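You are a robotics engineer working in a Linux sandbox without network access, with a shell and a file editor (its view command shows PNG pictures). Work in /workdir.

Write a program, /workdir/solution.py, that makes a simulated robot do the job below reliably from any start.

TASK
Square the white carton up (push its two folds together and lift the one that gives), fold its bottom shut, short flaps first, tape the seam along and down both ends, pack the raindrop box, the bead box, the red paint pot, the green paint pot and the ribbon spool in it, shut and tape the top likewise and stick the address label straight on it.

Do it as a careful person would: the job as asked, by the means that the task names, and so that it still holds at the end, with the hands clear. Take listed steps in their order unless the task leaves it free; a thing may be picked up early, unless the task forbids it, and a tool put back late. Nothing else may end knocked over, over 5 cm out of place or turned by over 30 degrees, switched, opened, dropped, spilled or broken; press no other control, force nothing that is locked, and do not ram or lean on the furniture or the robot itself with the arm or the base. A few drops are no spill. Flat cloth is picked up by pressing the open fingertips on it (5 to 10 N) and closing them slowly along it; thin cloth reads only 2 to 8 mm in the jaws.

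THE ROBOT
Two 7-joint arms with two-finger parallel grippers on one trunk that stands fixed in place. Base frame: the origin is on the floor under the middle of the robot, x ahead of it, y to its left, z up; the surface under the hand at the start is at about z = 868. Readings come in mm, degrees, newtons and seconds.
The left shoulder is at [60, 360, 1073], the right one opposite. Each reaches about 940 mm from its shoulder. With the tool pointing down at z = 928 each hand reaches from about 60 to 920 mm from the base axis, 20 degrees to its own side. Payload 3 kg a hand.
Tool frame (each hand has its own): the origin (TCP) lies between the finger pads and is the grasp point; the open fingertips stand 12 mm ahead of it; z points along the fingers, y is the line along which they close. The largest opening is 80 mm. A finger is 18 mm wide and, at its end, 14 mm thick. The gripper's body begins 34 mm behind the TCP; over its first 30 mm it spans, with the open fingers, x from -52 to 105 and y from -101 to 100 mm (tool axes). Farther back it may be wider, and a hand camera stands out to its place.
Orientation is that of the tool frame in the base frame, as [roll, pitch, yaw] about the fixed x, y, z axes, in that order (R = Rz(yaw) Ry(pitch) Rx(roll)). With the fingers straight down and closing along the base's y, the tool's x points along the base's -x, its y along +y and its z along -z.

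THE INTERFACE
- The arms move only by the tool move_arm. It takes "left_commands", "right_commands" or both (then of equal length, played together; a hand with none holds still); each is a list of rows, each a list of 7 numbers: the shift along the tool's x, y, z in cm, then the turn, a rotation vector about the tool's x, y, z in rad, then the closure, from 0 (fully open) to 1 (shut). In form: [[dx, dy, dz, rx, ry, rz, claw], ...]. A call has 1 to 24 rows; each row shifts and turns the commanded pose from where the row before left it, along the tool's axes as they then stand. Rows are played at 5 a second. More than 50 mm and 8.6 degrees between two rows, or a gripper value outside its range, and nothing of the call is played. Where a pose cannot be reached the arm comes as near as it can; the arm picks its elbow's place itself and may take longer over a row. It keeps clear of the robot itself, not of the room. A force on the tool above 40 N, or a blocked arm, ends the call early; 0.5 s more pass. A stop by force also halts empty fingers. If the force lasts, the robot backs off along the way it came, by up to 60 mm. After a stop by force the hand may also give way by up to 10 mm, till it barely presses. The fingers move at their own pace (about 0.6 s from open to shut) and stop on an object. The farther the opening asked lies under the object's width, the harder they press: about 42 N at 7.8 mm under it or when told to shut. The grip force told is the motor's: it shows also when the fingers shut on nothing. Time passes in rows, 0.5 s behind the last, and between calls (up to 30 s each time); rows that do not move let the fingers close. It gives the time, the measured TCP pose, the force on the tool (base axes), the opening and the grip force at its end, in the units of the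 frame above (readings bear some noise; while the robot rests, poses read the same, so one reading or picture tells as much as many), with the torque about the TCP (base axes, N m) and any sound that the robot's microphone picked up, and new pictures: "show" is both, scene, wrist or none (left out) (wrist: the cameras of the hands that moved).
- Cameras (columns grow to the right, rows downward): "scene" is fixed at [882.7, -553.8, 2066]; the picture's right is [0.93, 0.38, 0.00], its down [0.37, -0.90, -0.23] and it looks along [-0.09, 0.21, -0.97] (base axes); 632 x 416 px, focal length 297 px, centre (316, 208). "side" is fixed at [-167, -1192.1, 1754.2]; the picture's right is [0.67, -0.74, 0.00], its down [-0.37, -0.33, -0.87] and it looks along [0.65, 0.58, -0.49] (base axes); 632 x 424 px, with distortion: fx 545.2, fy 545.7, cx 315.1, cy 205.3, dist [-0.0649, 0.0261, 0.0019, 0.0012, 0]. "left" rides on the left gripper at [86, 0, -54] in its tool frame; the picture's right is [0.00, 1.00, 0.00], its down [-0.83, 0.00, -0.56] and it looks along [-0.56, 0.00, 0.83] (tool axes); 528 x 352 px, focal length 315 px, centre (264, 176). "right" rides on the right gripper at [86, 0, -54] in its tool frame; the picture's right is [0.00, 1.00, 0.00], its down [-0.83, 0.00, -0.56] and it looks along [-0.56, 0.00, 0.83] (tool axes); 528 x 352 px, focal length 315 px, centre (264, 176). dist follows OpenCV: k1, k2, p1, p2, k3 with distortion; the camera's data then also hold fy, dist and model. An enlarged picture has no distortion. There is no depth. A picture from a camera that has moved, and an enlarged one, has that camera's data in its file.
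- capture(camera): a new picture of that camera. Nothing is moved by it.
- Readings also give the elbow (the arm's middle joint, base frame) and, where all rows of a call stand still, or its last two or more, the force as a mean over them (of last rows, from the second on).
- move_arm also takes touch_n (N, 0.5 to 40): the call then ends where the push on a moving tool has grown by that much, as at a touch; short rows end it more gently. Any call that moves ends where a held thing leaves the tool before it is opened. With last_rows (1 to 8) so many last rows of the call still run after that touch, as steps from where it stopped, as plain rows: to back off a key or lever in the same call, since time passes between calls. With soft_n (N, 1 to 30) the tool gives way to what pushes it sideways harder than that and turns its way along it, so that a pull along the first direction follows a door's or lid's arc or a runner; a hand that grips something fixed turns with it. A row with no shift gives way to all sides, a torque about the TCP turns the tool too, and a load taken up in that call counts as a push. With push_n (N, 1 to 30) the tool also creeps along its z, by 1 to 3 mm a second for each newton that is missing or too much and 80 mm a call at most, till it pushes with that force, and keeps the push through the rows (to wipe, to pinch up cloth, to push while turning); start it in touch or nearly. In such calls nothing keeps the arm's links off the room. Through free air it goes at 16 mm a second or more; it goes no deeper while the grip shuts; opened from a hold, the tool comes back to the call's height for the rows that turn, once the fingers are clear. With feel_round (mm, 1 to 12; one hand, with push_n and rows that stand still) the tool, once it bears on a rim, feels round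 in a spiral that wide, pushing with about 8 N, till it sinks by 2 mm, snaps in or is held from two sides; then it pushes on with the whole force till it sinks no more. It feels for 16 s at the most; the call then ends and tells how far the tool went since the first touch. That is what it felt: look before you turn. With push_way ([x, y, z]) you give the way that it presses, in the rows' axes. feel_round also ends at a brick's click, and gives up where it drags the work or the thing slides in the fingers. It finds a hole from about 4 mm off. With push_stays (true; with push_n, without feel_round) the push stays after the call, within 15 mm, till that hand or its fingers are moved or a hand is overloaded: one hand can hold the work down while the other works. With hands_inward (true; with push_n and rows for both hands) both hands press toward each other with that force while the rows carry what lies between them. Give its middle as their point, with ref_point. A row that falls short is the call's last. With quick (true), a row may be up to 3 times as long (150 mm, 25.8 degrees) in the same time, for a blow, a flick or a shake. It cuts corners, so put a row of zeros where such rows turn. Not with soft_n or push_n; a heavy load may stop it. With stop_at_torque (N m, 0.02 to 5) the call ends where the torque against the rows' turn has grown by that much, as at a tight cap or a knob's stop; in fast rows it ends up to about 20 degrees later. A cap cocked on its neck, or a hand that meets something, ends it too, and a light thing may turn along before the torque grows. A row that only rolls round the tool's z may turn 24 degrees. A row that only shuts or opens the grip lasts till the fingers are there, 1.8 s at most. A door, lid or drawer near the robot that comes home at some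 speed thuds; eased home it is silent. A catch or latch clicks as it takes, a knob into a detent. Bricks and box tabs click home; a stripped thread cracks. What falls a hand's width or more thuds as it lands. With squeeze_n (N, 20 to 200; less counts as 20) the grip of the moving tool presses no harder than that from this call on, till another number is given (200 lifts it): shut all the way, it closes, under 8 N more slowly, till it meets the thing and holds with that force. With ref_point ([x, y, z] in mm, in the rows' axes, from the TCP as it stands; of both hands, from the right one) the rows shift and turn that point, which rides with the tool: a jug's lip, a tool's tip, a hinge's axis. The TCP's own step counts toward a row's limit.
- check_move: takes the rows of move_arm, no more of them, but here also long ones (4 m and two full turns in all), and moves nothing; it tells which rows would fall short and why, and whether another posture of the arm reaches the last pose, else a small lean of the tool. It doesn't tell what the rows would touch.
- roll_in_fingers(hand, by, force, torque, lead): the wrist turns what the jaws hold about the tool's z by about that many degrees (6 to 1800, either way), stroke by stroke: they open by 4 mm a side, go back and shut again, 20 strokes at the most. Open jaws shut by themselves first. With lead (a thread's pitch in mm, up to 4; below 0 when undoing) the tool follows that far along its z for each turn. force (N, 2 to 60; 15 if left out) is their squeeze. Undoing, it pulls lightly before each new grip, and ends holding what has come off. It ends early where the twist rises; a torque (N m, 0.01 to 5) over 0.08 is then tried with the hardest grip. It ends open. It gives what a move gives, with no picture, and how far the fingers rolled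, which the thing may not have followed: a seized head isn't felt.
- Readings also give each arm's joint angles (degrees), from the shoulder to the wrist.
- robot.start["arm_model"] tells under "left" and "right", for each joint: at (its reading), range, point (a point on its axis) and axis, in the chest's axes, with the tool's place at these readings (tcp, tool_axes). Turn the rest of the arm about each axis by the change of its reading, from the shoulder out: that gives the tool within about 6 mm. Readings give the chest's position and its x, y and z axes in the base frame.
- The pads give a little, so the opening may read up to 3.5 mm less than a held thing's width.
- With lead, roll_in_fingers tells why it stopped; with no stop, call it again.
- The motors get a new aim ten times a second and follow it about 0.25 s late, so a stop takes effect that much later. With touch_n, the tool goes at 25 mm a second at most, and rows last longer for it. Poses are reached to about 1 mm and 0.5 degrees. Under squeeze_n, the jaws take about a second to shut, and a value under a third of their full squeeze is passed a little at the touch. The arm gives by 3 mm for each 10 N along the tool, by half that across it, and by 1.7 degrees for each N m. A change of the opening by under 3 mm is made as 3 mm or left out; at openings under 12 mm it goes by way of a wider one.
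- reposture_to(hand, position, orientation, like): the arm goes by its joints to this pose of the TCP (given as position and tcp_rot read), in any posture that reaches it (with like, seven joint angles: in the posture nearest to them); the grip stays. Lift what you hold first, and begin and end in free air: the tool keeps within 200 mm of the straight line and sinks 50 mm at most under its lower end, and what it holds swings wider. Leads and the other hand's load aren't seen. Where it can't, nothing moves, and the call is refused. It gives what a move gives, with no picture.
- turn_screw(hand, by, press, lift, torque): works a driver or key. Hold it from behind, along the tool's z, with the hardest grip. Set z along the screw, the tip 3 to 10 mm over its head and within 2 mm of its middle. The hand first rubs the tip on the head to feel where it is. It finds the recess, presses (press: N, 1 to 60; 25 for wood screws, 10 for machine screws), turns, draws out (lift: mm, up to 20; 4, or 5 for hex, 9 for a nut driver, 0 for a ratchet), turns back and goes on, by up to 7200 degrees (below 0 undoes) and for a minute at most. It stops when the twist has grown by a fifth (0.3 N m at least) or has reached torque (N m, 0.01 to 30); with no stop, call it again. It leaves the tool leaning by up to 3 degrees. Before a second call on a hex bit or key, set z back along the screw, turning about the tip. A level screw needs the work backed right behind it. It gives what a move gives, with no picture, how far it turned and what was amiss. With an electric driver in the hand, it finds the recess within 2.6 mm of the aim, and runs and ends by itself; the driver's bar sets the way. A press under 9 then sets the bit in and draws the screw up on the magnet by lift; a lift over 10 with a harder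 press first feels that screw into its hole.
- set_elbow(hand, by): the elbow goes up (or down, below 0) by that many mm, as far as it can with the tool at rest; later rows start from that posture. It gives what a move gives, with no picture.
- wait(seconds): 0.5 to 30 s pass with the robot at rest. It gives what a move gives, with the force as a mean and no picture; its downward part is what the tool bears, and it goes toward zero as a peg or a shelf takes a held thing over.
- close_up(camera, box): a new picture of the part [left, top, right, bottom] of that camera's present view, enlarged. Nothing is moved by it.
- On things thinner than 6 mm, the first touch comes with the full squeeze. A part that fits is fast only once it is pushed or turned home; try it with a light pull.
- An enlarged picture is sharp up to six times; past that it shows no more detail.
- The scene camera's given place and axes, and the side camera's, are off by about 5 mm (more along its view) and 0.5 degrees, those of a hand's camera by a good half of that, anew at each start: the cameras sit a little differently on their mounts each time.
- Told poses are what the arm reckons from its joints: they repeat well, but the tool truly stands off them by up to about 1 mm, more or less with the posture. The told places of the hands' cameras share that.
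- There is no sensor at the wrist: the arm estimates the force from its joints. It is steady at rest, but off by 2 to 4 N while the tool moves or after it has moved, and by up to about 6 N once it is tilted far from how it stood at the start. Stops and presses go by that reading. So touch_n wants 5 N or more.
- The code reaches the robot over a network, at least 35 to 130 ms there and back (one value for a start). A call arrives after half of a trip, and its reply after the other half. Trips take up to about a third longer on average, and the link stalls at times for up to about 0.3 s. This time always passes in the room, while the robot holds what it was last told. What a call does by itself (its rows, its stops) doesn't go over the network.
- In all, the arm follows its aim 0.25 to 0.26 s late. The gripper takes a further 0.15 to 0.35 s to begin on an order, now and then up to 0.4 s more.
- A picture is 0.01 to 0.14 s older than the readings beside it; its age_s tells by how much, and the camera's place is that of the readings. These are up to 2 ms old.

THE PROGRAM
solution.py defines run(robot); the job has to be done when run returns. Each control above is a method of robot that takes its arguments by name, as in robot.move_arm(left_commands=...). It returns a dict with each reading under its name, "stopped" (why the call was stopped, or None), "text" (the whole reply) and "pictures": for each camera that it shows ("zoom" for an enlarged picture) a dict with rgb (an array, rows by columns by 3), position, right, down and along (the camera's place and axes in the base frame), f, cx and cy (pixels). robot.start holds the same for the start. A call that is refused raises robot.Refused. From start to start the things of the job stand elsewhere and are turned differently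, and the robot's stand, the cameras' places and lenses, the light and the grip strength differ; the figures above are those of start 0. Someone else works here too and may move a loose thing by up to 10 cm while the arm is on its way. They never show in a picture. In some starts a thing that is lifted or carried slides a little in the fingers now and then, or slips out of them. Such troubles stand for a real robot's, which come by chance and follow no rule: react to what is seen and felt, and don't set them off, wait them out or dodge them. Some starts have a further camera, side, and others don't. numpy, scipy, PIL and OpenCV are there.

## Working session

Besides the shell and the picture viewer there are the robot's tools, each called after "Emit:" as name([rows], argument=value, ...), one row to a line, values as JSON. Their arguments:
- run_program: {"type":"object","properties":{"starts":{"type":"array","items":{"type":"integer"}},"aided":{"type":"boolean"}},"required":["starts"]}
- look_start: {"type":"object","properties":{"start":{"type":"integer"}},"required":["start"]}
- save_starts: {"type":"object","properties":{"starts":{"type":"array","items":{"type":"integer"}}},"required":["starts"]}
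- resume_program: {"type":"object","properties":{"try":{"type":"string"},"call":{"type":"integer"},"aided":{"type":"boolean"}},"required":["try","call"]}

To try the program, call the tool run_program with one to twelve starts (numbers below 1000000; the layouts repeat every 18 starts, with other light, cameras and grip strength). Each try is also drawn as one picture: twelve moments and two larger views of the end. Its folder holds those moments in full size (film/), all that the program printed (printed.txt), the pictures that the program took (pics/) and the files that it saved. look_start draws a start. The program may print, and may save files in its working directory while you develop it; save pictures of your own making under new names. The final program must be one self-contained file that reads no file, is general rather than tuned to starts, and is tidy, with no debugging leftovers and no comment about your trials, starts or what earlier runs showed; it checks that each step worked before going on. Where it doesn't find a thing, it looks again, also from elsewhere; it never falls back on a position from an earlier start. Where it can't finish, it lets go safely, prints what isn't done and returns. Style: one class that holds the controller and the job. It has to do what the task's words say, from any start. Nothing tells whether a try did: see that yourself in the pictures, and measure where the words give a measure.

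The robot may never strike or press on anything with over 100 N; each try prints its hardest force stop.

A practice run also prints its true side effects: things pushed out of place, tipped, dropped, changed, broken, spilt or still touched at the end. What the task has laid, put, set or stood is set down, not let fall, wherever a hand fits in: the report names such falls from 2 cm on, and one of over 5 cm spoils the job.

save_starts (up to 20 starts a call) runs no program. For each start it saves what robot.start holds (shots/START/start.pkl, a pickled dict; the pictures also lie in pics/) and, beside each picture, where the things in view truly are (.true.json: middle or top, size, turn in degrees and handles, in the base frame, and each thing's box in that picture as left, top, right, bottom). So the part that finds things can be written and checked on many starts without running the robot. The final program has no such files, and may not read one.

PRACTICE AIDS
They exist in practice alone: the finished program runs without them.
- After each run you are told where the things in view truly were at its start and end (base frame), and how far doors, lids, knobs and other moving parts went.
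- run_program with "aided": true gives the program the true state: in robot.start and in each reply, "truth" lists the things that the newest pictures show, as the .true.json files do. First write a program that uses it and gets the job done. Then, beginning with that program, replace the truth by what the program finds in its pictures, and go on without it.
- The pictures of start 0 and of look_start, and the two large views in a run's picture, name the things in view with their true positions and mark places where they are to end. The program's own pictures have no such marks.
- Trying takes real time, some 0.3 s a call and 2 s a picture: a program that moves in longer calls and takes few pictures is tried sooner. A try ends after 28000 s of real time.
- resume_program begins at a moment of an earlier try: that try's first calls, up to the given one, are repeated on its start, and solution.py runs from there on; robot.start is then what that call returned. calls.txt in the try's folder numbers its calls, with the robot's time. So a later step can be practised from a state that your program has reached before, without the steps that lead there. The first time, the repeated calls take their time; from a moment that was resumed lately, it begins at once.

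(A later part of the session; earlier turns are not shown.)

```bash
cd /workdir/dev; cat head.py; cat b.py
```

```text
"""Makes up a flat carton, packs five things in it, tapes it shut and labels it.

Lengths are in mm, angles in degrees, forces in N, all in the robot's base frame unless
they go through `at`, which takes the standing carton's frame: origin on the bench under
its middle, x along the seam away from the robot, y to the left, z up.
"""
import itertools
import math

import cv2
import numpy as np
from scipy import ndimage, optimize
from scipy.spatial.transform import Rotation

X, Y, Z = np.eye(3)


def vec(*values):
    return np.array(values, float)


def norm(v):
    return float(np.linalg.norm(v))


def turn(axis, degrees):
    return Rotation.from_rotvec(axis * math.radians(degrees)).as_matrix()


def sincos(degrees):
    return math.sin(math.radians(degrees)), math.cos(math.radians(degrees))


def wrap(degrees, period=360):
    return (degrees + period / 2) % period - period / 2


def frame(z, x):
    """Tool orientation with the fingers along z and the camera on the side of x."""
    return np.column_stack([x, np.cross(z, x), z])


def down(yaw=0):
    """Fingers straight down; at yaw 0 the camera is on the robot's side."""
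    return turn(Z, yaw) @ frame(-Z, -X)


def outline(middle, yaw, x0, x1, y0, y1):
    """Corners, seen from above, of a rectangle that is given in a turned frame."""
    corners = np.array([[x0, y0], [x1, y0], [x1, y1], [x0, y1]], float)
    return corners @ turn(Z, yaw)[:2, :2].T + middle[:2]


def gap(a, b):
    """Room between two rectangles; below zero where they overlap."""
    sides = np.array([a[1] - a[0], a[3] - a[0], b[1] - b[0], b[3] - b[0]])
    sides /= np.linalg.norm(sides, axis=1, keepdims=True)
    pa, pb = a @ sides.T, b @ sides.T
    return float(np.maximum(pa.min(0) - pb.max(0), pb.min(0) - pa.max(0)).max())


BENCH = 868.0
HANDS = ("left", "right")
SIDE = {"left": 1, "right": -1}
SHOULDER = {"left": vec(60, 360, 1073), "right": vec(60, -360, 1073)}
TIP = 12                # from the TCP to the fingertips

HALF_LONG, HALF_WIDE = 118.5, 103.5     # the squared carton's outer faces from its middle
SHORT_HINGE, LONG_HINGE = 116.7, 101.7  # the flaps' hinges from its middle
FLAP = 100
TOP_UPTURNED, TOP_UPRIGHT = 192, 93.8   # height of the long flaps' hinges
FLOOR = 7.5                             # height of the upright carton's inside
PINCH = 157                             # height at which the lying tube is pinched
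TURN_PINCH = 70                         # and the carton, from its bottom, to turn it over
FLAT = (-146, 146, -315, 115)           # the flat carton about its front wall's middle

GUN_GRIP = vec(-40, -17, 1)             # gun's frame: x to its nose, y to its roll's side
GUN_HAND = turn(Y, 15) @ down()         # leaning to the nose keeps both carton ends in reach
GUN_ROLLER = vec(142, -48, 0)
GUN_ROLL = vec(37, 11, 0)
GUN_TOE = vec(147, -54, -29)
ROLLER = 12             # its radius
ROLLING = 9             # the force on it
TAPE_END = 58           # how far the tape runs down each end

# name: (width, length, height, round)
THINGS = {"raindrop box": (50, 80, 32, False), "bead box": (45, 60, 35, False),
          "red paint pot": (40, 40, 45, True), "green paint pot": (40, 40, 45, True),
          "ribbon spool": (48, 48, 26, True)}
# The hand fits only into the carton's middle, so the spool rides on the raindrop box.
# name: (TCP in the carton, its yaw, height under the thing, grasp's turn on it, its shift along it)
PACKED = {"raindrop box": ((0, -42), -90, 0, 0, 14), "bead box": ((0, 42), 90, 0, 90, 7),
          "red paint pot": ((24, 9), 45, 0, 0, 0), "green paint pot": ((-24, 9), 135, 0, 0, 0),
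          "ribbon spool": ((0, -42), -90, 32, 0, 0)}


def spare(hand, p, along=-Z):
    """How much farther the arm could stretch with its TCP at p and its fingers along that way."""
    wrist = p - 207 * along - SHOULDER[hand]
    ahead = float(wrist @ along)
    return 715 - math.hypot(ahead, norm(wrist - ahead * along) - 88)


class Stuck(Exception):
    """A step did not work and the job cannot go on."""


class Packer:
    def __init__(self, robot):
        self.robot = robot
        self.reply = robot.start
        self.aim = {hand: self.pose(hand) for hand in HANDS}
        self.opening = {hand: self.width(hand) for hand in HANDS}
        self.heard = ""
        self.edge = None        # x of the bench's front edge
        self.flat = None        # places are (point, yaw)
        self.gun = None
        self.label = None
        self.things = {}        # those still on the bench
        self.squaring = None    # where the carton is squared up, taped and packed
        self.station = None
        self.packing = None
        self.carton = None
        self.top = None

    # ------------------------------------------------------------------ moving

    def pose(self, hand):
        angles = self.reply[hand + "_tcp_rot"]
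        return (vec(*self.reply[hand + "_position"]),
                Rotation.from_euler("xyz", angles, degrees=True).as_matrix())

    def force(self, hand):
        return vec(*self.reply[hand + "_ft_force"])

    def width(self, hand):
        return self.reply[hand + "_gripper_width"]

    def rows(self, ways, mm, deg):
        """Cuts way points (position, orientation, opening; None keeps) into rows."""
        now = {hand: (*self.aim[hand], self.opening[hand]) for hand in ways}
        rows = {hand: [] for hand in ways}
        ends = {hand: [] for hand in ways}
        for i in range(max(map(len, ways.values()))):
            legs = {}
            for hand, way in ways.items():
                asked = tuple(way[min(i, len(way) - 1)]) + (None, None)
                goal = tuple(old if new is None else new for old, new in zip(now[hand], asked))
                twist = Rotation.from_matrix(now[hand][1].T @ goal[1]).as_rotvec()
                legs[hand] = goal, goal[0] - now[hand][0], twist
            count = max(max(math.ceil(norm(shift) / mm - 1e-6), 1,
                            math.ceil(math.degrees(norm(twist)) / deg - 1e-6))
                        for _, shift, twist in legs.values())
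            for hand, (goal, shift, twist) in legs.items():
                p, R, _ = now[hand]
                for _ in range(count):
                    step = R.T @ shift / count / 10
                    rows[hand].append([*map(float, step), *map(float, twist / count),
                                       float(np.clip(1 - goal[2] / 80, 0, 1))])
                    p, R = p + shift / count, R @ Rotation.from_rotvec(twist / count).as_matrix()
                    ends[hand].append((p, R, goal[2]))
                now[hand] = goal
        return rows, ends

    def move(self, mm=40, deg=8, options=None, **ways):
        """Leads one hand or both through way points; tells whether they got there."""
        rows, ends = self.rows(ways, mm, deg)
        count = len(next(iter(rows.values())))
        for first in range(0, count, 24):
            commands = {hand + "_commands": rows[hand][first:first + 24] for hand in ways}
            self.reply = self.robot.move_arm(**commands, **(options or {}))
            self.heard += self.reply.get("heard") or ""
            failed = bool(self.reply["stopped"]) or "short by" in self.reply["text"]
            for hand in ways:
                p, R, self.opening[hand] = ends[hand][min(first + 24, count) - 1]
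                self.aim[hand] = self.pose(hand) if failed else (p, R)
            if failed:
                return False
        return True

    def must(self, mm=40, deg=8, **ways):
        if not self.move(mm, deg, **ways):
            raise Stuck(self.reply["stopped"] or "a place is out of reach")

    def shift(self, mm=40, **steps):
        self.must(mm, **{hand: [(self.aim[hand][0] + step,)] for hand, step in steps.items()})

    def settle(self, *hands):
        """In free air: takes the measured poses as the commanded ones."""
        for hand in hands:
            self.aim[hand] = self.pose(hand)

    def jaws(self, hand, opening):
        self.must(**{hand: [(None, None, opening)] * 4})

    def reaches(self, hand, way):
        rows = self.rows({hand: way}, 400, 80)[0][hand]
        try:
            answer = self.robot.check_move(**{hand + "_commands": rows[:24]})
        except self.robot.Refused:
            return False
        return not answer.get(hand + " hand would fall short")

    def feel(self, hand, way, newtons, limit, step=1.5):
        """Creeps along `way` till the push has grown by `newtons`; tells how far it went."""
        before, gone = self.force(hand), 0
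        while gone < limit:
            self.shift(**{hand: way * step})
            gone += step
            if (before - self.force(hand)) @ way >= newtons:
                return gone
        return None

    def heading(self, hand):
        """Yaw of a hand that points down, unwound by the wrist's last joint."""
        p, R = self.aim[hand]
        arm = p - SHOULDER[hand]
        wound = math.degrees(math.atan2(arm[1], arm[0]))
        wound += SIDE[hand] * self.reply[hand + "_joint angles"][6]
        return wound + wrap(math.degrees(math.atan2(-R[0, 1], R[1, 1])) - wound)

    def unwound(self, hand, p, yaw):
        """The same yaw within the wrist's range at p, and the room left to its ends."""
        arm = p - SHOULDER[hand]
        middle = math.degrees(math.atan2(arm[1], arm[0])) - SIDE[hand] * 45
        return middle + wrap(yaw - middle), 164 - abs(wrap(yaw - middle))

    def swing(self, hand, p, yaw, opening=None):
        """Way points to p, with the fingers down, turning the way that the wrist can."""
        start, first = self.aim[hand][0], self.heading(hand)
        last = self.unwound(hand, p, yaw)[0]
        parts = max(1, math.ceil(abs(last - first) / 75))
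        return [(start + (p - start) * k / parts, down(first + (last - first) * k / parts), opening)
                for k in range(1, parts + 1)]

    def in_reach(self, hand, p):
        """p, or a point nearer the shoulder that the hand reaches with its fingers down."""
        back = (SHOULDER[hand] - p) * vec(1, 1, 0)
        return next(q for q in (p + back * k for k in np.arange(0, 1, 0.01)) if spare(hand, q) > 8)

    def park(self, *hands):
        """Takes hands that are above everything aside, into a plain posture."""
        for hand in hands:
            home = vec(400, 400 * SIDE[hand], 1230)
            start = self.aim[hand][0]
            if norm(start - home) < 5:
                continue
            if start[2] < 1150:
                self.move(**{hand: [(vec(start[0], start[1], 1160),)]})
            self.move(**{hand: self.swing(hand, home, 0)})
            try:
                self.reply = self.robot.reposture_to(
                    hand=hand, position=home.tolist(), orientation=[180.0, 0.0, 180.0],
                    like=[-5.0, -35.0, 0.0, 130.0, 0.0, 75.0, -5.0])
            except self.robot.Refused:
                pass
            self.settle(hand)

    def at(self, x, y, z, R=None, opening=None, back=0):
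        """Way point in the carton's frame, z from the long flaps' hinges."""
        middle, yaw = self.carton
        M = turn(Z, yaw)
        p = vec(middle[0], middle[1], BENCH + self.top) + M @ vec(x, y, z)
        if R is None:
            return p
        return p - back * (M @ R)[:, 2], M @ R, opening

# usage: b.py KIND UNTIL [run FROM]
import sys,glob,base64,pickle,os,py_compile
kind,until=sys.argv[1:3]; state=None; frm=None
if len(sys.argv)>3:
    run=sorted(glob.glob('/workdir/runs/*'))[-1] if sys.argv[3]=='-' else glob.glob(f'/workdir/runs/{sys.argv[3]}*')[0]; frm=sys.argv[4]
    raw=open(f'{run}/state_{frm}.pkl','rb').read(); state=base64.b64encode(raw).decode(); t=pickle.loads(raw)['time']
    n=[int(l.split()[0]) for l in open(run+'/calls.txt') if float(l.split()[1])<=t+.01][-1]; print('resume',os.path.basename(run),n)
src=''.join(open(f).read() for f in ('head.py','job.py','job2.py','see.py','aid.py','stages.py') if os.path.exists(f))
open('../solution.py','w').write(src+f'KIND={kind}\nUNTIL={until!r}\nFROM={frm!r}\nSTATE={state!r}\n'); py_compile.compile('../solution.py',doraise=True)
```

```bash
cd /workdir/dev; cat job.py
```

```text
    # ---------------------------------------------------------------- planning

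    def feeder_outline(self):
        return outline(*self.label, -60, 82, -61, 61)

    def thing_outline(self, name):
        width, length = THINGS[name][:2]
        return outline(*self.things[name], -length / 2, length / 2, -width / 2, width / 2)

    def choose_places(self):
        """Where the carton is squared up, taped and packed, clear of the rest and in reach."""
        feeder = self.feeder_outline()
        roll = self.gun[0] + turn(Z, self.gun[1]) @ GUN_ROLL
        behind_gun = outline(vec(self.edge + 385, roll[1]), 0, 0, 200, -300, 150)

        def room(place):
            middle, yaw = vec(place[0], place[1], BENCH), place[2]
            M = turn(Z, yaw)
            body = outline(middle, yaw, -HALF_LONG, HALF_LONG, -HALF_WIDE, HALF_WIDE)
            arm = middle - SHOULDER["right"]
            self.rooms = rooms = [
                body[:, 0].min() - self.edge + 10,
                gap(body, feeder) - 20,
                gap(outline(middle, yaw, 0, 200, -35, 35), feeder) - 10,
                gap(outline(middle, yaw, 100, 260, -280, 0), behind_gun),
                body[:, 1].min() - roll[1] - 260,
                spare("left", middle + M @ vec(40, LONG_HINGE, 300)) - 10,
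                spare("right", middle + M @ vec(190, 0, 320), M @ Y) - 10,
                norm((arm + M @ vec(-275, -207, 0))[:2]) - 310,
                2 * (yaw + 22 - math.degrees(math.atan2(arm[1], arm[0])))]
            return min(*rooms, 25) - abs(yaw) / 10 - place[1] / 50

        x, y, yaw = best = max(itertools.product(np.arange(120, 280, 8) + self.edge, range(-290, -60, 10),
                                                 range(-6, 28, 3)), key=room)
        room(best)
        self.station = vec(x, y, BENCH), yaw

        def rightmost(x, z, least):
            """The farthest place to the right, from `least` on, that the left hand has in reach."""
            return next(y for y in np.arange(least, 300, 5) if spare("left", vec(x, y, BENCH + z)) > 15)

        x = self.edge + 112
        self.packing = vec(x, rightmost(x + 43, 245, y), BENCH), 90
        x = self.edge + 100
        self.squaring = vec(x, rightmost(x, 190, roll[1] + 142 - FLAT[2] + 135) - 135, BENCH), 0

    # ------------------------------------------------------------ small things

    def hand_room(self, p, yaw, opening, obstacles):
        """Room round a hand that points down with its TCP at p; obstacles: (outline, top)."""
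        reach = opening / 2
        parts = [((-9, 9, reach, reach + 15), -TIP), ((-9, 9, -reach - 15, -reach), -TIP),
                 ((-11, 11, -reach - 26, reach + 26), 14), ((-20, 20, -101, 101), 34),
                 ((20, 52, -17, 17), 43), ((-110, -20, -13, 13), 48), ((-50, 50, -50, 50), 105)]
        return min([gap(outline(p, yaw, *box), shape) for box, height in parts
                    for shape, top in obstacles if top + 3 > p[2] + height], default=99)

    def obstacles(self, but=None):
        found = [(self.feeder_outline(), BENCH + 77)]
        found += [(self.thing_outline(name), BENCH + THINGS[name][2])
                  for name in self.things if name != but]
        if self.carton is not None:
            found.append((outline(*self.carton, -HALF_LONG, HALF_LONG, -HALF_WIDE, HALF_WIDE),
                          BENCH + 200))
        return found

    def choose_grasp(self, name, hands, packing):
        """The roomiest grasp: hand, TCP, yaw, and the thing's width between the jaws."""
        width, length, height, is_round = THINGS[name]
        middle, lie = self.things[name]
        first, off_centre = PACKED[name][3:] if packing else (0, 0)
        turns = range(first, 360, 15 if is_round else 180 if packing or length > 70 else 90)
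        obstacles, options = self.obstacles(but=name), []
        for hand, by in itertools.product(hands, turns):
            yaw, across = lie + by, by % 180 == 0 or is_round
            p = middle - turn(Z, yaw) @ X * off_centre
            p[2] = BENCH + max(height - 9, 17)
            span = width if across else length
            leftmost = outline(p, yaw, -110, 52, -101, 101)[:, 1].max()
            score = (min(self.hand_room(p, yaw, span + 16, obstacles), 14)
                     + min(spare(hand, p + 110 * Z) - 10, 0) / 2
                     + min(self.unwound(hand, p, yaw)[1] - 40, 0) / 3
                     - max(leftmost - 380, 0) / 10 - (0 if across else 5)
                     - abs(wrap(yaw)) / 200 - norm(p - SHOULDER[hand]) / 200)
            options.append((score, hand, p, yaw, span))
        return max(options, key=lambda option: option[0])[1:]

    def take(self, name, hands, clear, packing=False):
        """Picks a thing up to the height `clear`; tells the hand, the TCP's height on it and its width."""
        for _ in range(4):
            hand = self.choose_grasp(name, hands, packing)[0]
            self.park(*(other for other in HANDS if other != hand))
            self.look_at_thing(name, hand, clear)
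            _, p, yaw, span = self.choose_grasp(name, (hand,), packing)
            above = self.in_reach(hand, vec(p[0], p[1], clear))
            if not self.move(**{hand: self.swing(hand, above, yaw, span + 16) + [(p + 90 * Z,), (p + 60 * Z,)]}):
                continue
            self.settle(hand)
            if self.confirm_thing(name, hand) and self.move(
                    mm=12, options={"touch_n": 14}, **{hand: [(p, down(yaw))]}):
                self.jaws(hand, span - 9)
                self.move(mm=20, **{hand: [(p + 90 * Z,), (above,)]})
                if abs(self.width(hand) - span) < 6:
                    return hand, p[2] - BENCH, span
                self.move(**{hand: [(p + 90 * Z,), (p + 3 * Z,)]})
                self.jaws(hand, 80)
            self.move(**{hand: [(p + 90 * Z,), (above,)]})
            self.settle(hand)
        raise Stuck(f"could not pick up the {name}")

    def set_down(self, hand, p, span):
        """Lowers what the hand holds to p, or till it bears, and lets go."""
        self.must(mm=20, **{hand: [(p + 14 * Z,)]})
        self.feel(hand, -Z, 3, 15, step=2.5)
        self.jaws(hand, min(span + 10, 80))

    def free_spot(self, name, hand, zones):
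        """A place and yaw where a thing can wait and the left hand can pick it up again."""
        obstacles = self.obstacles(but=name)
        width, length = THINGS[name][:2]

        def worth(place):
            p, yaw = vec(place[0], place[1], BENCH + 20), place[2]
            shape = outline(p, yaw, -length / 2, length / 2, -width / 2, width / 2)
            reach = min(spare("left", p + 215 * Z), spare(hand, p + 110 * Z))
            return (min(min(gap(shape, other) for other, _ in obstacles), 40)
                    + min(self.hand_room(p, yaw, width + 16, obstacles), 15)
                    + 5 * min(reach - 10, 0) + 5 * min(gap(shape, zones[0]) - 10, 0)
                    - 25 * (min(gap(shape, zone) for zone in zones) < 8)
                    - max(outline(p, yaw, -110, 52, -101, 101)[:, 1].max() - 390, 0) / 2
                    - abs(place[1] - 150) / 50)

        x, y, yaw = max(itertools.product(np.arange(55, 300, 16) + self.edge, range(-100, 340, 16), (0, -90)),
                        key=worth)
        return vec(x, y, BENCH), yaw

    def clear_bench(self):
        """Moves the things that lie where the carton is to be worked on, or out of reach."""
        zones = [outline(*self.flat, -160, 160, -330, 130), outline(*self.squaring, -170, 170, -340, 165),
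                 outline(*self.station, -175, 230, -200, 175), outline(*self.packing, -140, 175, -125, 125),
                 outline(vec(self.edge + 120, self.station[0][1]), 0, -170, 170, -170, 170)]
        for name in sorted(self.things, key=lambda n: -self.things[n][0][1]):
            for _ in range(3):
                if (min(gap(self.thing_outline(name), zone) for zone in zones) > 0
                        and spare("left", self.things[name][0] + 135 * Z) > 5):
                    break
                hand, height, span = self.take(name, HANDS, BENCH + 125)
                spot, yaw = self.free_spot(name, hand, zones)
                self.must(**{hand: self.swing(hand, spot + 125 * Z, yaw)})
                self.set_down(hand, spot + height * Z, span)
                self.shift(**{hand: 100 * Z})
                self.things[name] = spot, yaw + (0 if span == THINGS[name][0] else 90)
        self.park(*HANDS)

    # ------------------------------------------------------------- squaring up

    def slide_flat(self):
        """Slides the flat carton under the fingertips to where both hands reach its folds."""
        goal = self.squaring[0]
        for _ in range(5):
            self.find_flat()
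            middle, yaw = self.flat
            if norm((middle - goal)[:2]) < 12 and abs(yaw) < 2.5:
                return
            start = middle + turn(Z, yaw) @ vec(0, -100, 0)
            end = goal + vec(0, -100, 0)
            start[2] = end[2] = BENCH + 15 + TIP
            self.must(right=self.swing("right", start + 120 * Z, yaw, 80) + [(start + 8 * Z,)])
            if self.feel("right", -Z, 6, 16, step=1) is None:
                raise Stuck("the flat carton is not under the hand")
            end[2] = self.aim["right"][0][2]
            self.must(mm=10, deg=2, right=[(end, down())])
            self.shift(right=100 * Z)
        raise Stuck("could not slide the flat carton into place")

    def square_up(self):
        """Pushes the folds together, lifts the right one, and takes the tube between the hands."""
        middle, yaw = self.flat
        M = turn(Z, yaw)

        def at(y, z, R=None, opening=None):
            return vec(middle[0], middle[1], BENCH) + M @ vec(0, y, z), None if R is None else M @ R, opening

        straddle = turn(X, 10) @ down()
        self.must(left=self.swing("left", at(FLAT[3] + 20, 130)[0], yaw - 90, 40))
        self.must(right=self.swing("right", at(FLAT[2] + 26, 130)[0], yaw, 80))
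        self.must(mm=20, left=[at(FLAT[3] + 20, 60), at(FLAT[3] + 20, 15.5)],
                  right=[at(FLAT[2] + 26, 60, straddle), at(FLAT[2] + 26, 23.2)])
        if not self.squeeze(M @ Y, 24, 32):
            raise Stuck("the flat carton's folds were not felt")
        touch = {hand: (M.T @ (self.pose(hand)[0] - middle))[1] for hand in HANDS}
        give = {hand: (M.T @ (self.aim[hand][0] - middle))[1] - touch[hand] for hand in HANDS}

        def lift(*angles):
            """From 64 degrees on the wall bears on the left hand's housing, which goes along."""
            ways = {"left": [], "right": []}
            for angle in angles:
                s, c = sincos(angle)
                share = np.interp(angle, (10, 20, 50, 70), (1, 0.6, 0.3, 0.1))
                lean = np.interp(angle, (10, 55), (0, 10))
                along = 76 * (vec(*sincos(max(angle, 64))) - sincos(64))
                ways["left"].append(at(touch["left"] + share * give["left"] + lean * 0.3 - along[1],
                                       15.5 + lean * 0.4 + along[0], turn(X, -lean) @ down(-90)))
                ways["right"].append(at(touch["right"] + share * give["right"] + 200 * (1 - c),
                                        16 + 200 * s - min(angle / 20, 2)))
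            self.must(mm=8, **ways)

        lift(5, 10)
        lift(20, 30, 40, 50)
        self.check_raised()
        lift(60, 70)
        lift(80, 86)
        if self.feel("right", -Z, 6, 14, step=1) is None:
            raise Stuck("the carton did not come up")
        wall = touch["right"] - 37 + 190
        far = wall + 2 * HALF_LONG
        self.must(mm=10, left=[at(far + 65, 40)])
        self.must(left=[at(far + 110, 190, down(-90)), at(far + 125, 190, down(), 62),
                        at(far + 50, PINCH, frame(-Y, -X))])
        self.must(mm=8, left=[at(far + TIP + 1, PINCH)])

        def swung(tilt, opening, z):
            """The right hand turns level while its outer finger keeps the wall up."""
            R = turn(X, tilt) @ down()
            corner = R @ vec(0, -opening / 2, TIP)
            return at(wall - 1 - corner[1] - max(tilt - 90, 0) / 4, z - corner[2], R, opening)

        self.must(mm=8, deg=5, right=[swung(*pose) for pose in (
            (25, 70, 191), (45, 45, 190), (70, 28, 190), (97, 28, 190), (97, 14, 188), (97, 0, 186),
            (97, 0, 186), (90, 0, 186), (90, 20, 167), (90, 40, 147), (90, 62, PINCH - 31), (90, 62, PINCH - 31))])
        if not self.squeeze(M @ Y, 7, 14):
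            raise Stuck("the squared carton was not felt between the hands")

    def squeeze(self, across, newtons, limit):
        """Brings the hands together till they press with that force."""
        def push():
            return (self.force("left") - self.force("right")) @ across / 2

        before, gone = push(), 0
        while gone < limit:
            missing = newtons - (push() - before)
            if missing <= 0:
                return True
            step = float(np.clip(missing * 0.16, 0.5, 2))
            self.shift(left=-across * step, right=across * step)
            gone += step
        return False

    def carry(self, middle, yaw, roll, tilt=0, mm=25):
        """Moves what is pinched between the hands; at roll 0 their cameras are on top."""
        half = self.pinch_half
        ways = {}
        for hand in HANDS:
            R = turn(Z, yaw) @ turn(Y, roll) @ frame(-SIDE[hand] * Y, Z) @ turn(Y, -tilt)
            tip = middle + turn(Z, yaw) @ Y * SIDE[hand] * (half + 9 * abs(sincos(tilt)[0]))
            ways[hand] = [(tip - TIP * R[:, 2], R)]
        self.must(mm=mm, deg=6, **ways)

    def pinch_middle(self):
        tips = [self.aim[hand][0] + TIP * self.aim[hand][1][:, 2] for hand in HANDS]
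        return (tips[0] + tips[1]) / 2, norm(tips[0] - tips[1]) / 2

    def lower_pinched(self, across):
        """Sets what is pinched down on the bench and draws the hands back."""
        before = self.force("left")[2] + self.force("right")[2]
        for _ in range(14):
            self.shift(left=-1.5 * Z, right=-1.5 * Z)
            if self.force("left")[2] + self.force("right")[2] - before > 5:
                break
        self.shift(mm=3, left=9 * across, right=-9 * across)
        self.shift(left=50 * across + 30 * Z, right=-50 * across + 30 * Z)

    def stand_up(self):
        """Stands the tube on its top flaps, and bends it past square once so that it stays."""
        middle, self.pinch_half = self.pinch_middle()
        goal = vec(self.edge + 120, self.station[0][1], BENCH)
        held = goal + vec(PINCH - HALF_WIDE, 0, 146 + 9)
        self.carry(vec(middle[0], middle[1], held[2] + 110), self.flat[1], -90)
        self.carry(held + 110 * Z, 0, 0)
        self.carry(held, 0, 0)
        bends = [sincos(angle) for angle in (10, 20, 30, 40, 30, 20, 10, 0)]
        self.must(mm=15, **{hand: [(self.aim[hand][0] + SHORT_HINGE * vec((side - 1) * s, side * (c - 1), 0),)
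                                   for s, c in bends] for hand, side in SIDE.items()})
        self.lower_pinched(Y)
        self.carton, self.top = (goal, 90), TOP_UPTURNED
        self.park(*HANDS)

    def flap_grip(self, hand, radius=76, splay=0, lift=0, opening=None, skew=0):
        """Way point for jaws round that hand's long flap, bent outward by `splay`."""
        side = SIDE[hand]
        (s, c), (ahead, aside) = sincos(splay), sincos(skew)
        R = turn(X, -side * splay) @ down(-90 - 90 * side)
        return self.at(side * (40 - LONG_HINGE * ahead), side * (LONG_HINGE * aside + radius * s),
                       radius * c + lift, R, opening)

    def carry_by_flaps(self, goal, goal_yaw):
        """Takes the open carton by both long flaps, which keeps it square, and sets it there."""
        for _ in range(3):
            self.find_carton(0)
            middle, yaw = self.carton
            for hand in HANDS:
                p = self.flap_grip(hand, 135)[0]
                self.must(**{hand: self.swing(hand, p, yaw - 90 - 90 * SIDE[hand], 44)})
            self.must(mm=15, **{hand: [self.flap_grip(hand)] for hand in HANDS})
            self.must(**{hand: [(None, None, 0)] * 5 for hand in HANDS})
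            if all(self.width(hand) > 1.5 for hand in HANDS):
                break
            self.must(**{hand: [(None, None, 44)] * 4 + [self.flap_grip(hand, 135)] for hand in HANDS})
            self.park(*HANDS)
        else:
            raise Stuck("could not take the carton by its flaps")
        self.shift(mm=4, left=12 * Z, right=12 * Z)
        ways = {hand: [] for hand in HANDS}
        for k in np.linspace(0, 1, 10)[1:]:
            self.carton = middle + (goal - middle) * k ** 2, yaw + (goal_yaw - yaw) * k
            for hand in HANDS:
                ways[hand].append(self.flap_grip(hand, lift=12))
        self.must(mm=15, deg=4, **ways)
        if self.top == TOP_UPTURNED:
            self.train_creases()
        self.must(mm=4, **{hand: [self.flap_grip(hand, lift=-1)] for hand in HANDS})

    def train_creases(self):
        """Folds the tube nearly flat the other way, after which it springs back to square."""
        poses = [(splay, 0) for splay in (9, 18, 26)] + [(26, skew) for skew in range(16, 81, 16)]
        self.must(mm=15, deg=5, **{hand: [self.flap_grip(hand, splay=splay, lift=12, skew=skew)
                                          for splay, skew in poses + poses[-2::-1] + [(0, 0)]] for hand in HANDS})

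    def splay_flaps(self):
        """Bends the held flaps outward, which makes room for the hands, and lets go."""
        self.must(deg=7, **{hand: [self.flap_grip(hand, splay=angle, lift=-1) for angle in (13, 26, 40, 28, 17)]
                            + [(None, None, 44)] * 4 + [self.flap_grip(hand, 140, 17)] for hand in HANDS})

    # ----------------------------------------------------------------- folding

    def on_long_flap(self, hand, angle, x, radius=72, off=0, tilt=None):
        """Way point for shut fingers on the outside of that hand's long flap."""
        side = SIDE[hand]
        s, c = sincos(angle)
        R = turn(X, -side * (90 - (np.clip(angle, 10, 55) if tilt is None else tilt))) @ down()
        return self.at(x, side * (LONG_HINGE - radius * s + (4 + off) * c),
                       radius * c + (4 + off) * s, R, 0, back=TIP)

    def fold_short_flaps(self):
        """Bears on each short flap's edge, so that the carton stays, and leads it in; holds both."""
        R = turn(X, 20) @ down(-90)

        self.park("left")
        self.must(right=self.swing("right", self.at(-90, -90, 145), self.carton[1] - 90, 0))
        for end in (-1, 1):
            def on_edge(angle, lift):
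                s, c = sincos(angle)
                return self.at(end * (SHORT_HINGE + 4 - (FLAP + 2) * s), 0, FLAP * c + lift, R, 0, back=TIP)

            self.must(mm=25, right=[on_edge(0, 20), on_edge(0, 3)])
            gone = self.feel("right", -Z, 3, 9, step=1)
            if gone is None:
                raise Stuck("a short flap was not felt")
            self.must(mm=9, right=[on_edge(angle, 3 - gone) for angle in (10, 20, 30, 45, 60, 75, 90, 103)])
            self.must(mm=20, right=[on_edge(angle, lift) for angle, lift in ((80, 0), (60, 0), (45, 5), (45, 50))])
        self.must(right=[self.at(0, 0, 115, R, 80, back=TIP)] * 3 + [self.at(0, 0, 80, R, back=TIP)])
        self.must(mm=8, right=[self.at(0, 0, 40, R, back=TIP), self.at(0, 0, 10, R, 56, back=TIP),
                               self.at(0, 2, 0, turn(X, 28) @ down(-90), back=TIP)])

    def fold_long_flaps(self):
        """Folds the left long flap over the short ones while they are held, then the right."""
        def flap(hand, angles, **how):
            return [self.on_long_flap(hand, angle, -60 if hand == "left" else 20, **how) for angle in angles]

        start = flap("left", [-20], off=50)[0]
        self.must(left=[(start[0] + 130 * Z, start[1], 0), start] + flap("left", [-20], off=10))
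        self.press(left=flap("left", (0, 15, 30, 45, 60)))
        R = turn(X, 28) @ down(-90)
        self.must(mm=15, right=[self.at(0, -30, 70, R), self.at(0, -50, 160, R, 0)])
        self.press(left=flap("left", (75, 90)))
        start = flap("right", [-20], off=50)[0]
        self.must(right=[self.at(0, -200, 170, turn(X, 28) @ down()), (start[0] + 60 * Z, start[1])]
                  + flap("right", [-20], off=10))
        self.press(right=flap("right", (0, 20, 40, 60, 75, 90), radius=60))
        self.must(mm=10, left=flap("left", (75, 60)) + flap("left", [40], off=80),
                  right=flap("right", (75, 60), radius=60) + flap("right", [40], off=80))

    def press(self, **ways):
        """Goes through way points one by one and gives up where a flap resists."""
        (hand, way), = ways.items()
        before = self.force(hand)
        for point in way:
            self.must(mm=8, **{hand: [point]})
            if norm(self.force(hand) - before) > 22:
                raise Stuck("a flap is jammed")

    # ------------------------------------------------------------------ taping

    def hold_flaps(self):
        """The left hand presses both long flaps flat at the seam's near end."""
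        R = turn(Y, -30) @ down()
        self.must(left=[self.at(-85, 0, 130, R, 80, back=TIP)] * 3 + [self.at(-85, 0, 82, R, 80, back=TIP)])
        self.must(mm=8, left=[self.at(-85, 0, z, R, opening, back=TIP)
                              for z, opening in ((60, 75), (40, 56), (20, 46), (8, 44), (0.5, 44))])

    def take_gun(self):
        for _ in range(3):
            self.find_gun()
            middle, yaw = self.gun
            p = middle + turn(Z, yaw) @ GUN_GRIP
            self.must(right=self.swing("right", p + 110 * Z, yaw, 52) + [(p + 45 * Z, turn(Z, yaw) @ GUN_HAND)])
            if self.move(mm=15, options={"touch_n": 10}, right=[(p,)]):
                self.jaws("right", 0)
                if abs(self.width("right") - 22) < 3:
                    self.must(mm=25, deg=5, right=self.gun_tipping() + [self.roller_at(-20, -20, 45, y=-270)])
                    return
                self.jaws("right", 52)
            self.shift(right=120 * Z)
            self.settle("right")
        raise Stuck("could not pick up the tape gun")

    def gun_tipping(self):
        """Way from lying to nearly upright with the nose on the bench; level, it would sag in the jaws."""
        middle, yaw = self.gun
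        start, end = middle + turn(Z, yaw) @ GUN_GRIP, vec(self.edge + 20, self.station[0][1] - 300, 0)
        way = []
        for k in np.linspace(0, 1, 9):
            G = turn(Z, yaw) @ turn(Y, 45 * k) @ turn(X, 60 * k)
            p = start + (end - start) * k
            p[2] = BENCH + (G @ (GUN_GRIP - GUN_TOE))[2]
            way.append((p, G @ GUN_HAND))
        return way

    def put_gun_back(self):
        self.must(mm=25, deg=5, right=[self.roller_at(-200, -20, 70, y=-150), self.roller_at(-90, -20, 45, y=-270)]
                  + self.gun_tipping()[::-1])
        self.jaws("right", 52)
        self.shift(right=120 * Z)

    def roller_at(self, x, z, slope, y=0):
        """Way point that puts the gun's roller there; at slope 90 its nose points down."""
        s, c = sincos(slope)
        nose, roll = vec(c, 0, -s), vec(s, 0, c)
        G = np.column_stack([nose, roll, np.cross(nose, roll)])
        return self.at(*(vec(x, y, z) + G @ (GUN_GRIP - GUN_ROLLER)), G @ GUN_HAND, 0)

    def roll_on_end(self, end, first, last, slope):
        """Rolls along an end wall. The gun twists in the jaws, so pressing takes a growing lead."""
        lead = float(np.interp(self.reply["right_grip_force"], (22, 42), (24, 16))) * (1 if end > 0 else 0.7)
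        face = HALF_LONG + ROLLER
        self.must(mm=8, right=[self.roller_at(end * (face - 0.35 * lead), first, slope),
                               self.roller_at(end * (face - lead), last, slope)])

    def roll_on_top(self, stops, z, free):
        """Rolls along the seam with an even force; tells the roller's last height."""
        for x in stops:
            self.must(mm=10, right=[self.roller_at(x, z, 86)])
            z += 0.2 * float(np.clip(self.force("right")[2] - free[2] - ROLLING, -6, 6))
        return z

    def roll_tape(self, holding):
        """Up the far end, along the seam, down the near end, and off; tells whether in one piece."""
        far, near = HALF_LONG + ROLLER, -HALF_LONG - ROLLER
        self.must(mm=30, right=[self.roller_at(70, 30, 65, y=-150), self.roller_at(far + 10, 26, 72)])
        self.must(mm=20, right=[self.roller_at(far + 10, 0, 78), self.roller_at(far + 10, -TAPE_END, 84),
                                self.roller_at(far + 5, -TAPE_END, 90)])
        free = self.force("right")
        self.heard = ""
        self.roll_on_end(1, -TAPE_END, 0, 92)
        if "rip" not in self.heard:
            raise Stuck("the tape does not stick")
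        self.must(mm=8, right=[self.roller_at(far, 2, 90), self.roller_at(far - 3, 20, 86),
                               self.roller_at(HALF_LONG - 11, 20, 86)])
        gone = self.feel("right", -Z, ROLLING - 2, 16, step=1)
        if gone is None:
            raise Stuck("the tape gun did not meet the carton's top")
        z = self.roll_on_top((HALF_LONG - 16, 85, 55, 20, -20), 20 - gone, free)
        if holding:
            self.shift(left=15 * Z)
            self.must(left=[self.at(-90, 100, 50, turn(Y, -30) @ down(), 0),
                            self.on_long_flap("left", 90, 0, 30, off=20, tilt=45),
                            self.on_long_flap("left", 90, 0, 30, off=4, tilt=45)])
            self.feel("left", -Z, 18, 14)
        z = self.roll_on_top((-24, -55, -85, -HALF_LONG + 10), z, free)
        self.must(mm=10, deg=6, right=[self.roller_at(-HALF_LONG, z + 6, 86), self.roller_at(near + 3, z + 6, 40),
                                       self.roller_at(near - 5, 8, 30), self.roller_at(near - 4, -4, 27)])
        self.roll_on_end(-1, -6, -TAPE_END, 27)
        whole = "snap" not in self.heard
        self.must(mm=6, deg=4, right=[self.roller_at(near - 4, -TAPE_END, 30), self.roller_at(near - 5, -TAPE_END, 50)])
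        self.must(mm=20, right=[self.roller_at(near - 105, -TAPE_END + 15, 78)])
        return whole
```

```bash
cd /workdir/dev; cat job2.py; cat aid.py; cat stages.py; cat G; cat sheet.py; cat st.py
```

```text
    # ------------------------------------------------------ turning and packing

    def turn_over(self):
        """Pinches the carton by its long walls and rolls it onto its taped bottom."""
        self.park(*HANDS)
        self.find_carton(90)
        middle, yaw = self.carton
        across = turn(Z, yaw) @ Y
        high = vec(min(middle[0], 560), middle[1], BENCH + 265)
        self.pinch_half = HALF_WIDE + 70
        for roll, tilt in ((-90, 0), (-180, -35)):
            self.carry(high, yaw, roll, tilt, mm=40)
        self.pinch_half = HALF_WIDE + 25
        held = middle + (TOP_UPTURNED + 2 - TURN_PINCH) * Z
        self.carry(held + 60 * Z, yaw, -180, -35)
        self.pinch_half = HALF_WIDE + 4
        self.carry(held, yaw, -180, -35)
        if not self.squeeze(across, 10, 16):
            raise Stuck("the carton was not felt between the hands")
        self.pinch_half = self.pinch_middle()[1] - 9 * sincos(35)[0]
        self.carry(held + 40 * Z, yaw, -180, -35, mm=12)
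        for roll, tilt in ((-180, -35), (-180, 0), (-90, 0), (0, 0), (0, 40)):
            self.carry(high, yaw, roll, tilt)
        self.carry(middle + (TURN_PINCH + 60) * Z, yaw, 0, 40)
        self.carry(middle + (TURN_PINCH + 8) * Z, yaw, 0, 40, mm=12)
        self.lower_pinched(across)
        self.top = TOP_UPRIGHT
        self.shift(left=40 * across + 140 * Z, right=-40 * across + 140 * Z)
        self.park(*HANDS)

    def let_go_flaps(self):
        self.must(**{hand: [(None, None, 44)] * 4 + [self.flap_grip(hand, 140)] for hand in HANDS})
        self.park(*HANDS)

    def pack(self, name):
        (x, y), yaw, under = PACKED[name][:3]
        clear = BENCH + TOP_UPRIGHT + FLAP + 50
        self.find_carton(0)
        _, height, span = self.take(name, ("left",), clear, packing=True)
        p = self.at(x, y, FLOOR + under + height - self.top)
        self.must(mm=30, left=self.swing("left", vec(p[0], p[1], clear), self.carton[1] + yaw))
        self.set_down("left", p, span)
        if name == "bead box":
            self.must(mm=12, left=[(self.at(x, 14, FLOOR + height + 2 - self.top),)] + [(None, None, 0)] * 4)
            self.must(mm=6, left=[(self.at(x, 43, FLOOR + height + 2 - self.top),), (self.at(x, 38, FLOOR + height + 2 - self.top),)])
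        self.must(mm=25, left=[(vec(*self.aim["left"][0][:2], clear),)])
        del self.things[name]

import pickle, base64, os, traceback
from PIL import Image
np.set_printoptions(precision=1,suppress=True,linewidth=170)
_log=open('log.txt','w')
def log(*a): print(*a,file=_log,flush=True)
EDGES=[510,425,432,435,385,372,375,488,385,470,437,452,520,490,385,485,430,430]
LABELS=[(858,50),(765,21),(763,29),(816,-88),(754,-50),(730,12),(749,120),(808,100),(708,-50),(871,-29),(753,78),(808,100),(870,48),(808,150),(786,-31),(772,88),(805,-76),(758,150)]
class Tap:
    def __init__(s,robot,owner): s.r=robot; s.o=owner; s.start=robot.start; s.Refused=robot.Refused
    def __getattr__(s,name):
        f=getattr(s.r,name)
        def g(**k):
            r=f(**k); s.o.note(name,r,k); return r
        return g
class Dev(Packer):
    def __init__(s,robot):
        s.truth={}; s.time=robot.start.get('time_s',0); s.n=0
        for t in robot.start.get('truth') or []: s.truth[t['name']]=t
        super().__init__(Tap(robot,s))
    def note(s,name,r,k):
        for t in r.get('truth') or []: s.truth[t['name']]=t
        s.time=r.get('time_s',s.time)
        if name not in('move_arm','reposture_to'): return
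        who=[f.name for f in traceback.extract_stack() if f.name not in('g','note','move','must','shift','run','work','<module>','_run_code','_run_module_code','run_path','_run_module_as_main','<lambda>')][-2:]
        o=f"{r['time_s']:.0f} {'.'.join(who)}"
        for h in HANDS:
            if h+'_commands' in k or k.get('hand')==h:
                q=vec(*r[h+'_joint angles']); m=np.minimum(q-vec(-164,-99,-164,6,-164,-33,-209),vec(164,99,164,174,164,179,119)-q)
                o+=f" {h[0].upper()}{np.round(r[h+'_position']).astype(int)} F{np.round(r[h+'_ft_force']).astype(int)} w{r[h+'_gripper_width']:.0f}"+(f' q{m.argmin()+1}!{m.min():.0f}' if m.min()<8 else '')
                if name=='reposture_to': o+=f' q{q.astype(int)}'
        if r.get('heard'): o+=' heard='+r['heard']
        if r.get('stopped'): o+=' STOP '+str(r['stopped'])[:80]
        for l in r['text'].split('\n'):
            if 'short by' in l: o+=' SHORT '+l[l.find('(row'):][:90]
        log(o+' |'+s.ptxt())
    def ptxt(s):
        o=''
        for n,t in s.truth.items():
            if n=='white carton': o=f" C{np.array(t['centre']).astype(int)} y{t['yaw']:.0f} t{t['tilt']}"+o
            elif 'now' in t and abs(t['now'])>2.5 and n.split()[2:] not in(['back','wall'],['right','wall']): o+=' '+''.join(w[0] for w in n.split()[2:4])+f"{t['now']:.0f}"
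        return o
    def snap(s,name,p=None,mm=600,cam='side'):
        if cam not in s.cams: return
        c=s.cams[cam]; H,W=c['shape']
        p=s.at(0,0,0) if p is None else p; d=p-c['position']; z=d@c['along']
        u=c['cx']+c['f']*(d@c['right'])/z; v=c['cy']+c['f']*(d@c['down'])/z; w=min(mm/2*c['f']/z,H*.74)
        u=np.clip(u,w,W-w); v=np.clip(v,w/1.5,H-w/1.5)
        r=s.robot.close_up(camera=cam,box=[int(u-w),int(v-w/1.5),int(u+w),int(v+w/1.5)])
        Image.fromarray(r['pictures']['zoom']['rgb']).save(f'a{s.time:04.0f}_{name}.png')
    def refresh(s):
        for c in s.cams: s.robot.capture(camera=c)
    def checkpoint(s,name):
        st={k:v for k,v in s.__dict__.items() if k not in('robot','reply')}
        pickle.dump(st,open(f'state_{name}.pkl','wb')); log(f'== {name} t={s.time}')
class Aided(Dev):
    def survey(s):
        s.refresh(); s.place_things(); s.find_flat(); s.find_gun()
        L=s.truth['address label']; s.label=vec(*L['centre']),L['yaw']+90
        k=min(range(18),key=lambda i:norm(vec(*LABELS[i])-s.label[0][:2])+abs(EDGES[i]+150-s.flat[0][0])*.05); s.edge=EDGES[k]
    def place_things(s):
        for n in THINGS: s.things[n]=None; s.look_at_thing(n)
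    def look_at_thing(s,n,hand=None,clear=None):
        if hand: s.refresh()
        t=s.truth[n]; s.things[n]=vec(*t['centre'][:2],BENCH),t['yaw']+90
    def confirm_thing(s,n,hand): return True
    def find_flat(s):
        s.refresh(); t=s.truth['white carton left top flap']; b=s.truth['white carton left wall']; f=s.truth.get('white carton')
        yaw=s.truth['white carton inside']['yaw']+90
        s.flat=vec(*s.truth['white carton inside']['top'][:2],BENCH)+turn(Z,yaw)@X*40,yaw
    def find_gun(s):
        if 'red tape gun' not in s.truth:
            s.must(right=s.swing('right',vec(s.flat[0][0]+80,s.flat[0][1]-440,1150),0)); s.robot.capture(camera='right')
        elif s.carton is not None:
            s.must(right=s.swing('right',vec(*s.gun[0][:2],1150)+80*X,0)); s.robot.capture(camera='right')
        t=s.truth['red tape gun']; s.gun=vec(*t['centre']),t['yaw']
    def find_carton(s,flaps):
        s.refresh(); t=s.truth['white carton inside']; yaw=s.carton[1]+wrap(t['yaw']-s.carton[1],180)
        s.carton=vec(*t['top'][:2],BENCH),yaw; log('carton',s.carton)
    def check_raised(s): pass
def run(robot):
    s=KIND(robot); names=[n for n,_ in STAGES]; first=0
    s.cams={k:{**{a:(np.array(b) if isinstance(b,list) else b) for a,b in p.items() if a!='rgb'},'shape':p['rgb'].shape[:2]} for k,p in robot.start.get('pictures',{}).items() if k in('scene','side')}
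    if STATE:
        s.__dict__.update(pickle.loads(base64.b64decode(STATE))); first=names.index(FROM if FROM!="end" else s.next); s.reply=robot.wait(seconds=.5); s.refresh()
    for name,f in STAGES[first:]:
        s.checkpoint(name)
        try: f(s)
        except Stuck as e:
            log('STUCK',name,e); print('STUCK',name,e); s.snap('stuck',s.aim['right'][0],800); return
        s.next=(names+[None])[names.index(name)+1]
        if name==UNTIL: break
    s.checkpoint('end')
def _plan(s): s.park(*HANDS); s.survey(); s.choose_places(); log('edge',s.edge,'station',s.station,'square',s.squaring[0],'pack',s.packing[0],'gun',s.gun)
def _square(s): s.square_up(); s.snap('pinch',s.aim['left'][0]-130*Y,800)
def _shut(s): s.splay_flaps(); s.fold_short_flaps(); s.snap('shorts'); s.fold_long_flaps(); s.snap('longs')
def _hold(s): s.park('right'); s.find_carton(45); s.hold_flaps(); s.take_gun(); _gt(s,'taken')
def _tape(s): log('whole',s.roll_tape(True))
STAGES=[('plan',_plan),('clear',lambda s:s.clear_bench()),('slide',lambda s:s.slide_flat()),('square',_square),('stand',lambda s:s.stand_up()),
 ('turn',lambda s:s.carry_by_flaps(*s.station)),('shut',_shut),('hold',_hold),('tape',_tape),('back',lambda s:s.put_gun_back())]
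def _gt(s,tag):
    s.robot.capture(camera='right'); t=s.truth['red tape gun']; p,R=s.pose('right')
    Image.fromarray(s.robot.capture(camera='right')['pictures']['right']['rgb']).save(f'g_{tag}.png'); log(tag,{k:v for k,v in t.items() if k in('centre','yaw','tilt')},'in gun',GUN_HAND@R.T@(vec(*t['centre'])-p)+GUN_GRIP,s.reply['right_ft_torque'],s.reply['right_grip_force'])
def _inspect(s):
    s.must(left=[(s.aim['left'][0]+80*Z,)]); s.park('left'); s.park('right')
    for tag,p,R in (('near',(-270,0,40),turn(Y,-25)@down()),('far',(150,0,60),turn(Y,0)@down(180))):
        hand='right' if tag=='near' else 'left'
        pp,RR,_=s.at(*p,R)
        if tag=='far':
            s.move(left=s.swing('left',s.at(100,60,120),s.carton[1]-150))
        else: s.move(right=[(pp+100*Z,RR),(pp,)])
        Image.fromarray(s.robot.capture(camera=hand)['pictures'][hand]['rgb']).save(f'b_{tag}.png'); s.park(hand)
    s.snap('end',None,450,'scene'); s.snap('endside',None,450)
STAGES.append(('inspect',_inspect))

def _pack(s):
    for n in THINGS:
        s.pack(n); s.refresh(); t=s.truth[n]; log(n,turn(Z,-s.carton[1])@(vec(*t['centre'])-s.carton[0]),t['yaw'],t.get('tilt'))
    s.park('left'); s.snap('packed',None,400,'scene')
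def _aside(s): s.carry_by_flaps(*s.packing); s.let_go_flaps()
def _flip(s): s.must(left=[(s.aim['left'][0]+80*Z,)]); s.turn_over(); s.snap('flipped')
D=dict(STAGES); del STAGES[-1]
STAGES+=[('flip',_flip),('aside',_aside),('pack',_pack),('return',D['turn']),('shut2',_shut),('hold2',_hold),('tape2',_tape),('back2',D['back']),('inspect',_inspect)]
#!/usr/bin/env python3
# condensed log of a run: G [run] [from-stage] [to-stage]; repeated callers are folded to their last line
import sys,glob,re
a=sys.argv[1:]+[None]*3
run=sorted(glob.glob('/workdir/runs/*'))[-1] if a[0] in(None,'-') else glob.glob(f'/workdir/runs/{a[0]}*')[0]
on=a[1] is None; L=[]
for l in open(run+'/log.txt'):
    l=re.sub(r' +',' ',l.rstrip()).replace('[ ','[')
    if l.startswith('== '):
        if l.split()[1]==a[1]: on=True
        if l.split()[1]==a[2]: on=False
    if on: L.append(l)
prev=None
for i,l in enumerate(L):
    w=l.split(); nxt=L[i+1].split() if i+1<len(L) else []
    if len(w)>1 and len(nxt)>1 and w[1]==nxt[1] and re.search('feel|squeeze|lower_pinched|park',w[1]) and not re.search('STOP|SHORT|heard',l): continue
    if '|' in l:
        h,t=l.split('|',1); l=h+('|'+t if t!=prev else ''); prev=t
    print(l[:200])
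import sys,glob
from PIL import Image, ImageDraw
run=sorted(glob.glob('/workdir/runs/*'))[-1] if sys.argv[1]=='-' else glob.glob(f'/workdir/runs/{sys.argv[1]}*')[0]
cols=int(sys.argv[2]); names=[]
for a in sys.argv[3:]: names+=sorted(glob.glob(f'{run}/{a}.png'))
w,h=(632,421) if cols<=3 else (474,316)
W=Image.new('RGB',(w*cols,h*((len(names)+cols-1)//cols)))
for i,n in enumerate(names):
    im=Image.open(n).convert('RGB'); 
    if im.size[0]>w: im=im.resize((w,int(im.size[1]*w/im.size[0])),Image.LANCZOS)
    ImageDraw.Draw(im).text((4,4),n.split('/')[-1],fill=(255,255,0)); W.paste(im,(w*(i%cols),h*(i//cols)))
if names: W.save('/workdir/pics/s.png'); print(run,W.size)
import json,glob,time
exec(open('head.py').read()+open('job.py').read())
EDGES=[510,425,432,435,385,372,375,488,385,470,437,452,520,490,385,485,430,430]
ROLL=[-600,-630,-700,-640,-670,-640,-560,-570,-705,-590,-630,-555,-680,-535,-675,-545,-765,-505]
def truth(s):
    T={}
    for f in glob.glob(f'/workdir/shots/{s}/pics/*.true.json'):
        for t in json.load(open(f))['things']: T[t['name']]=t
    return T
if __name__=='__main__':
  for s in range(18):
    T=truth(s); p=Packer.__new__(Packer); p.edge=EDGES[s]; L=T['address label']; p.label=vec(*L['centre']),L['yaw']+90
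    p.gun=vec(p.edge+170,ROLL[s]-11,897),10; t=time.time(); p.choose_places(); print(s,p.edge,p.station[0][:2],p.station[1],np.round(p.rooms).astype(int),p.packing[0][:2],p.squaring[0][:2],round(time.time()-t,1))
```

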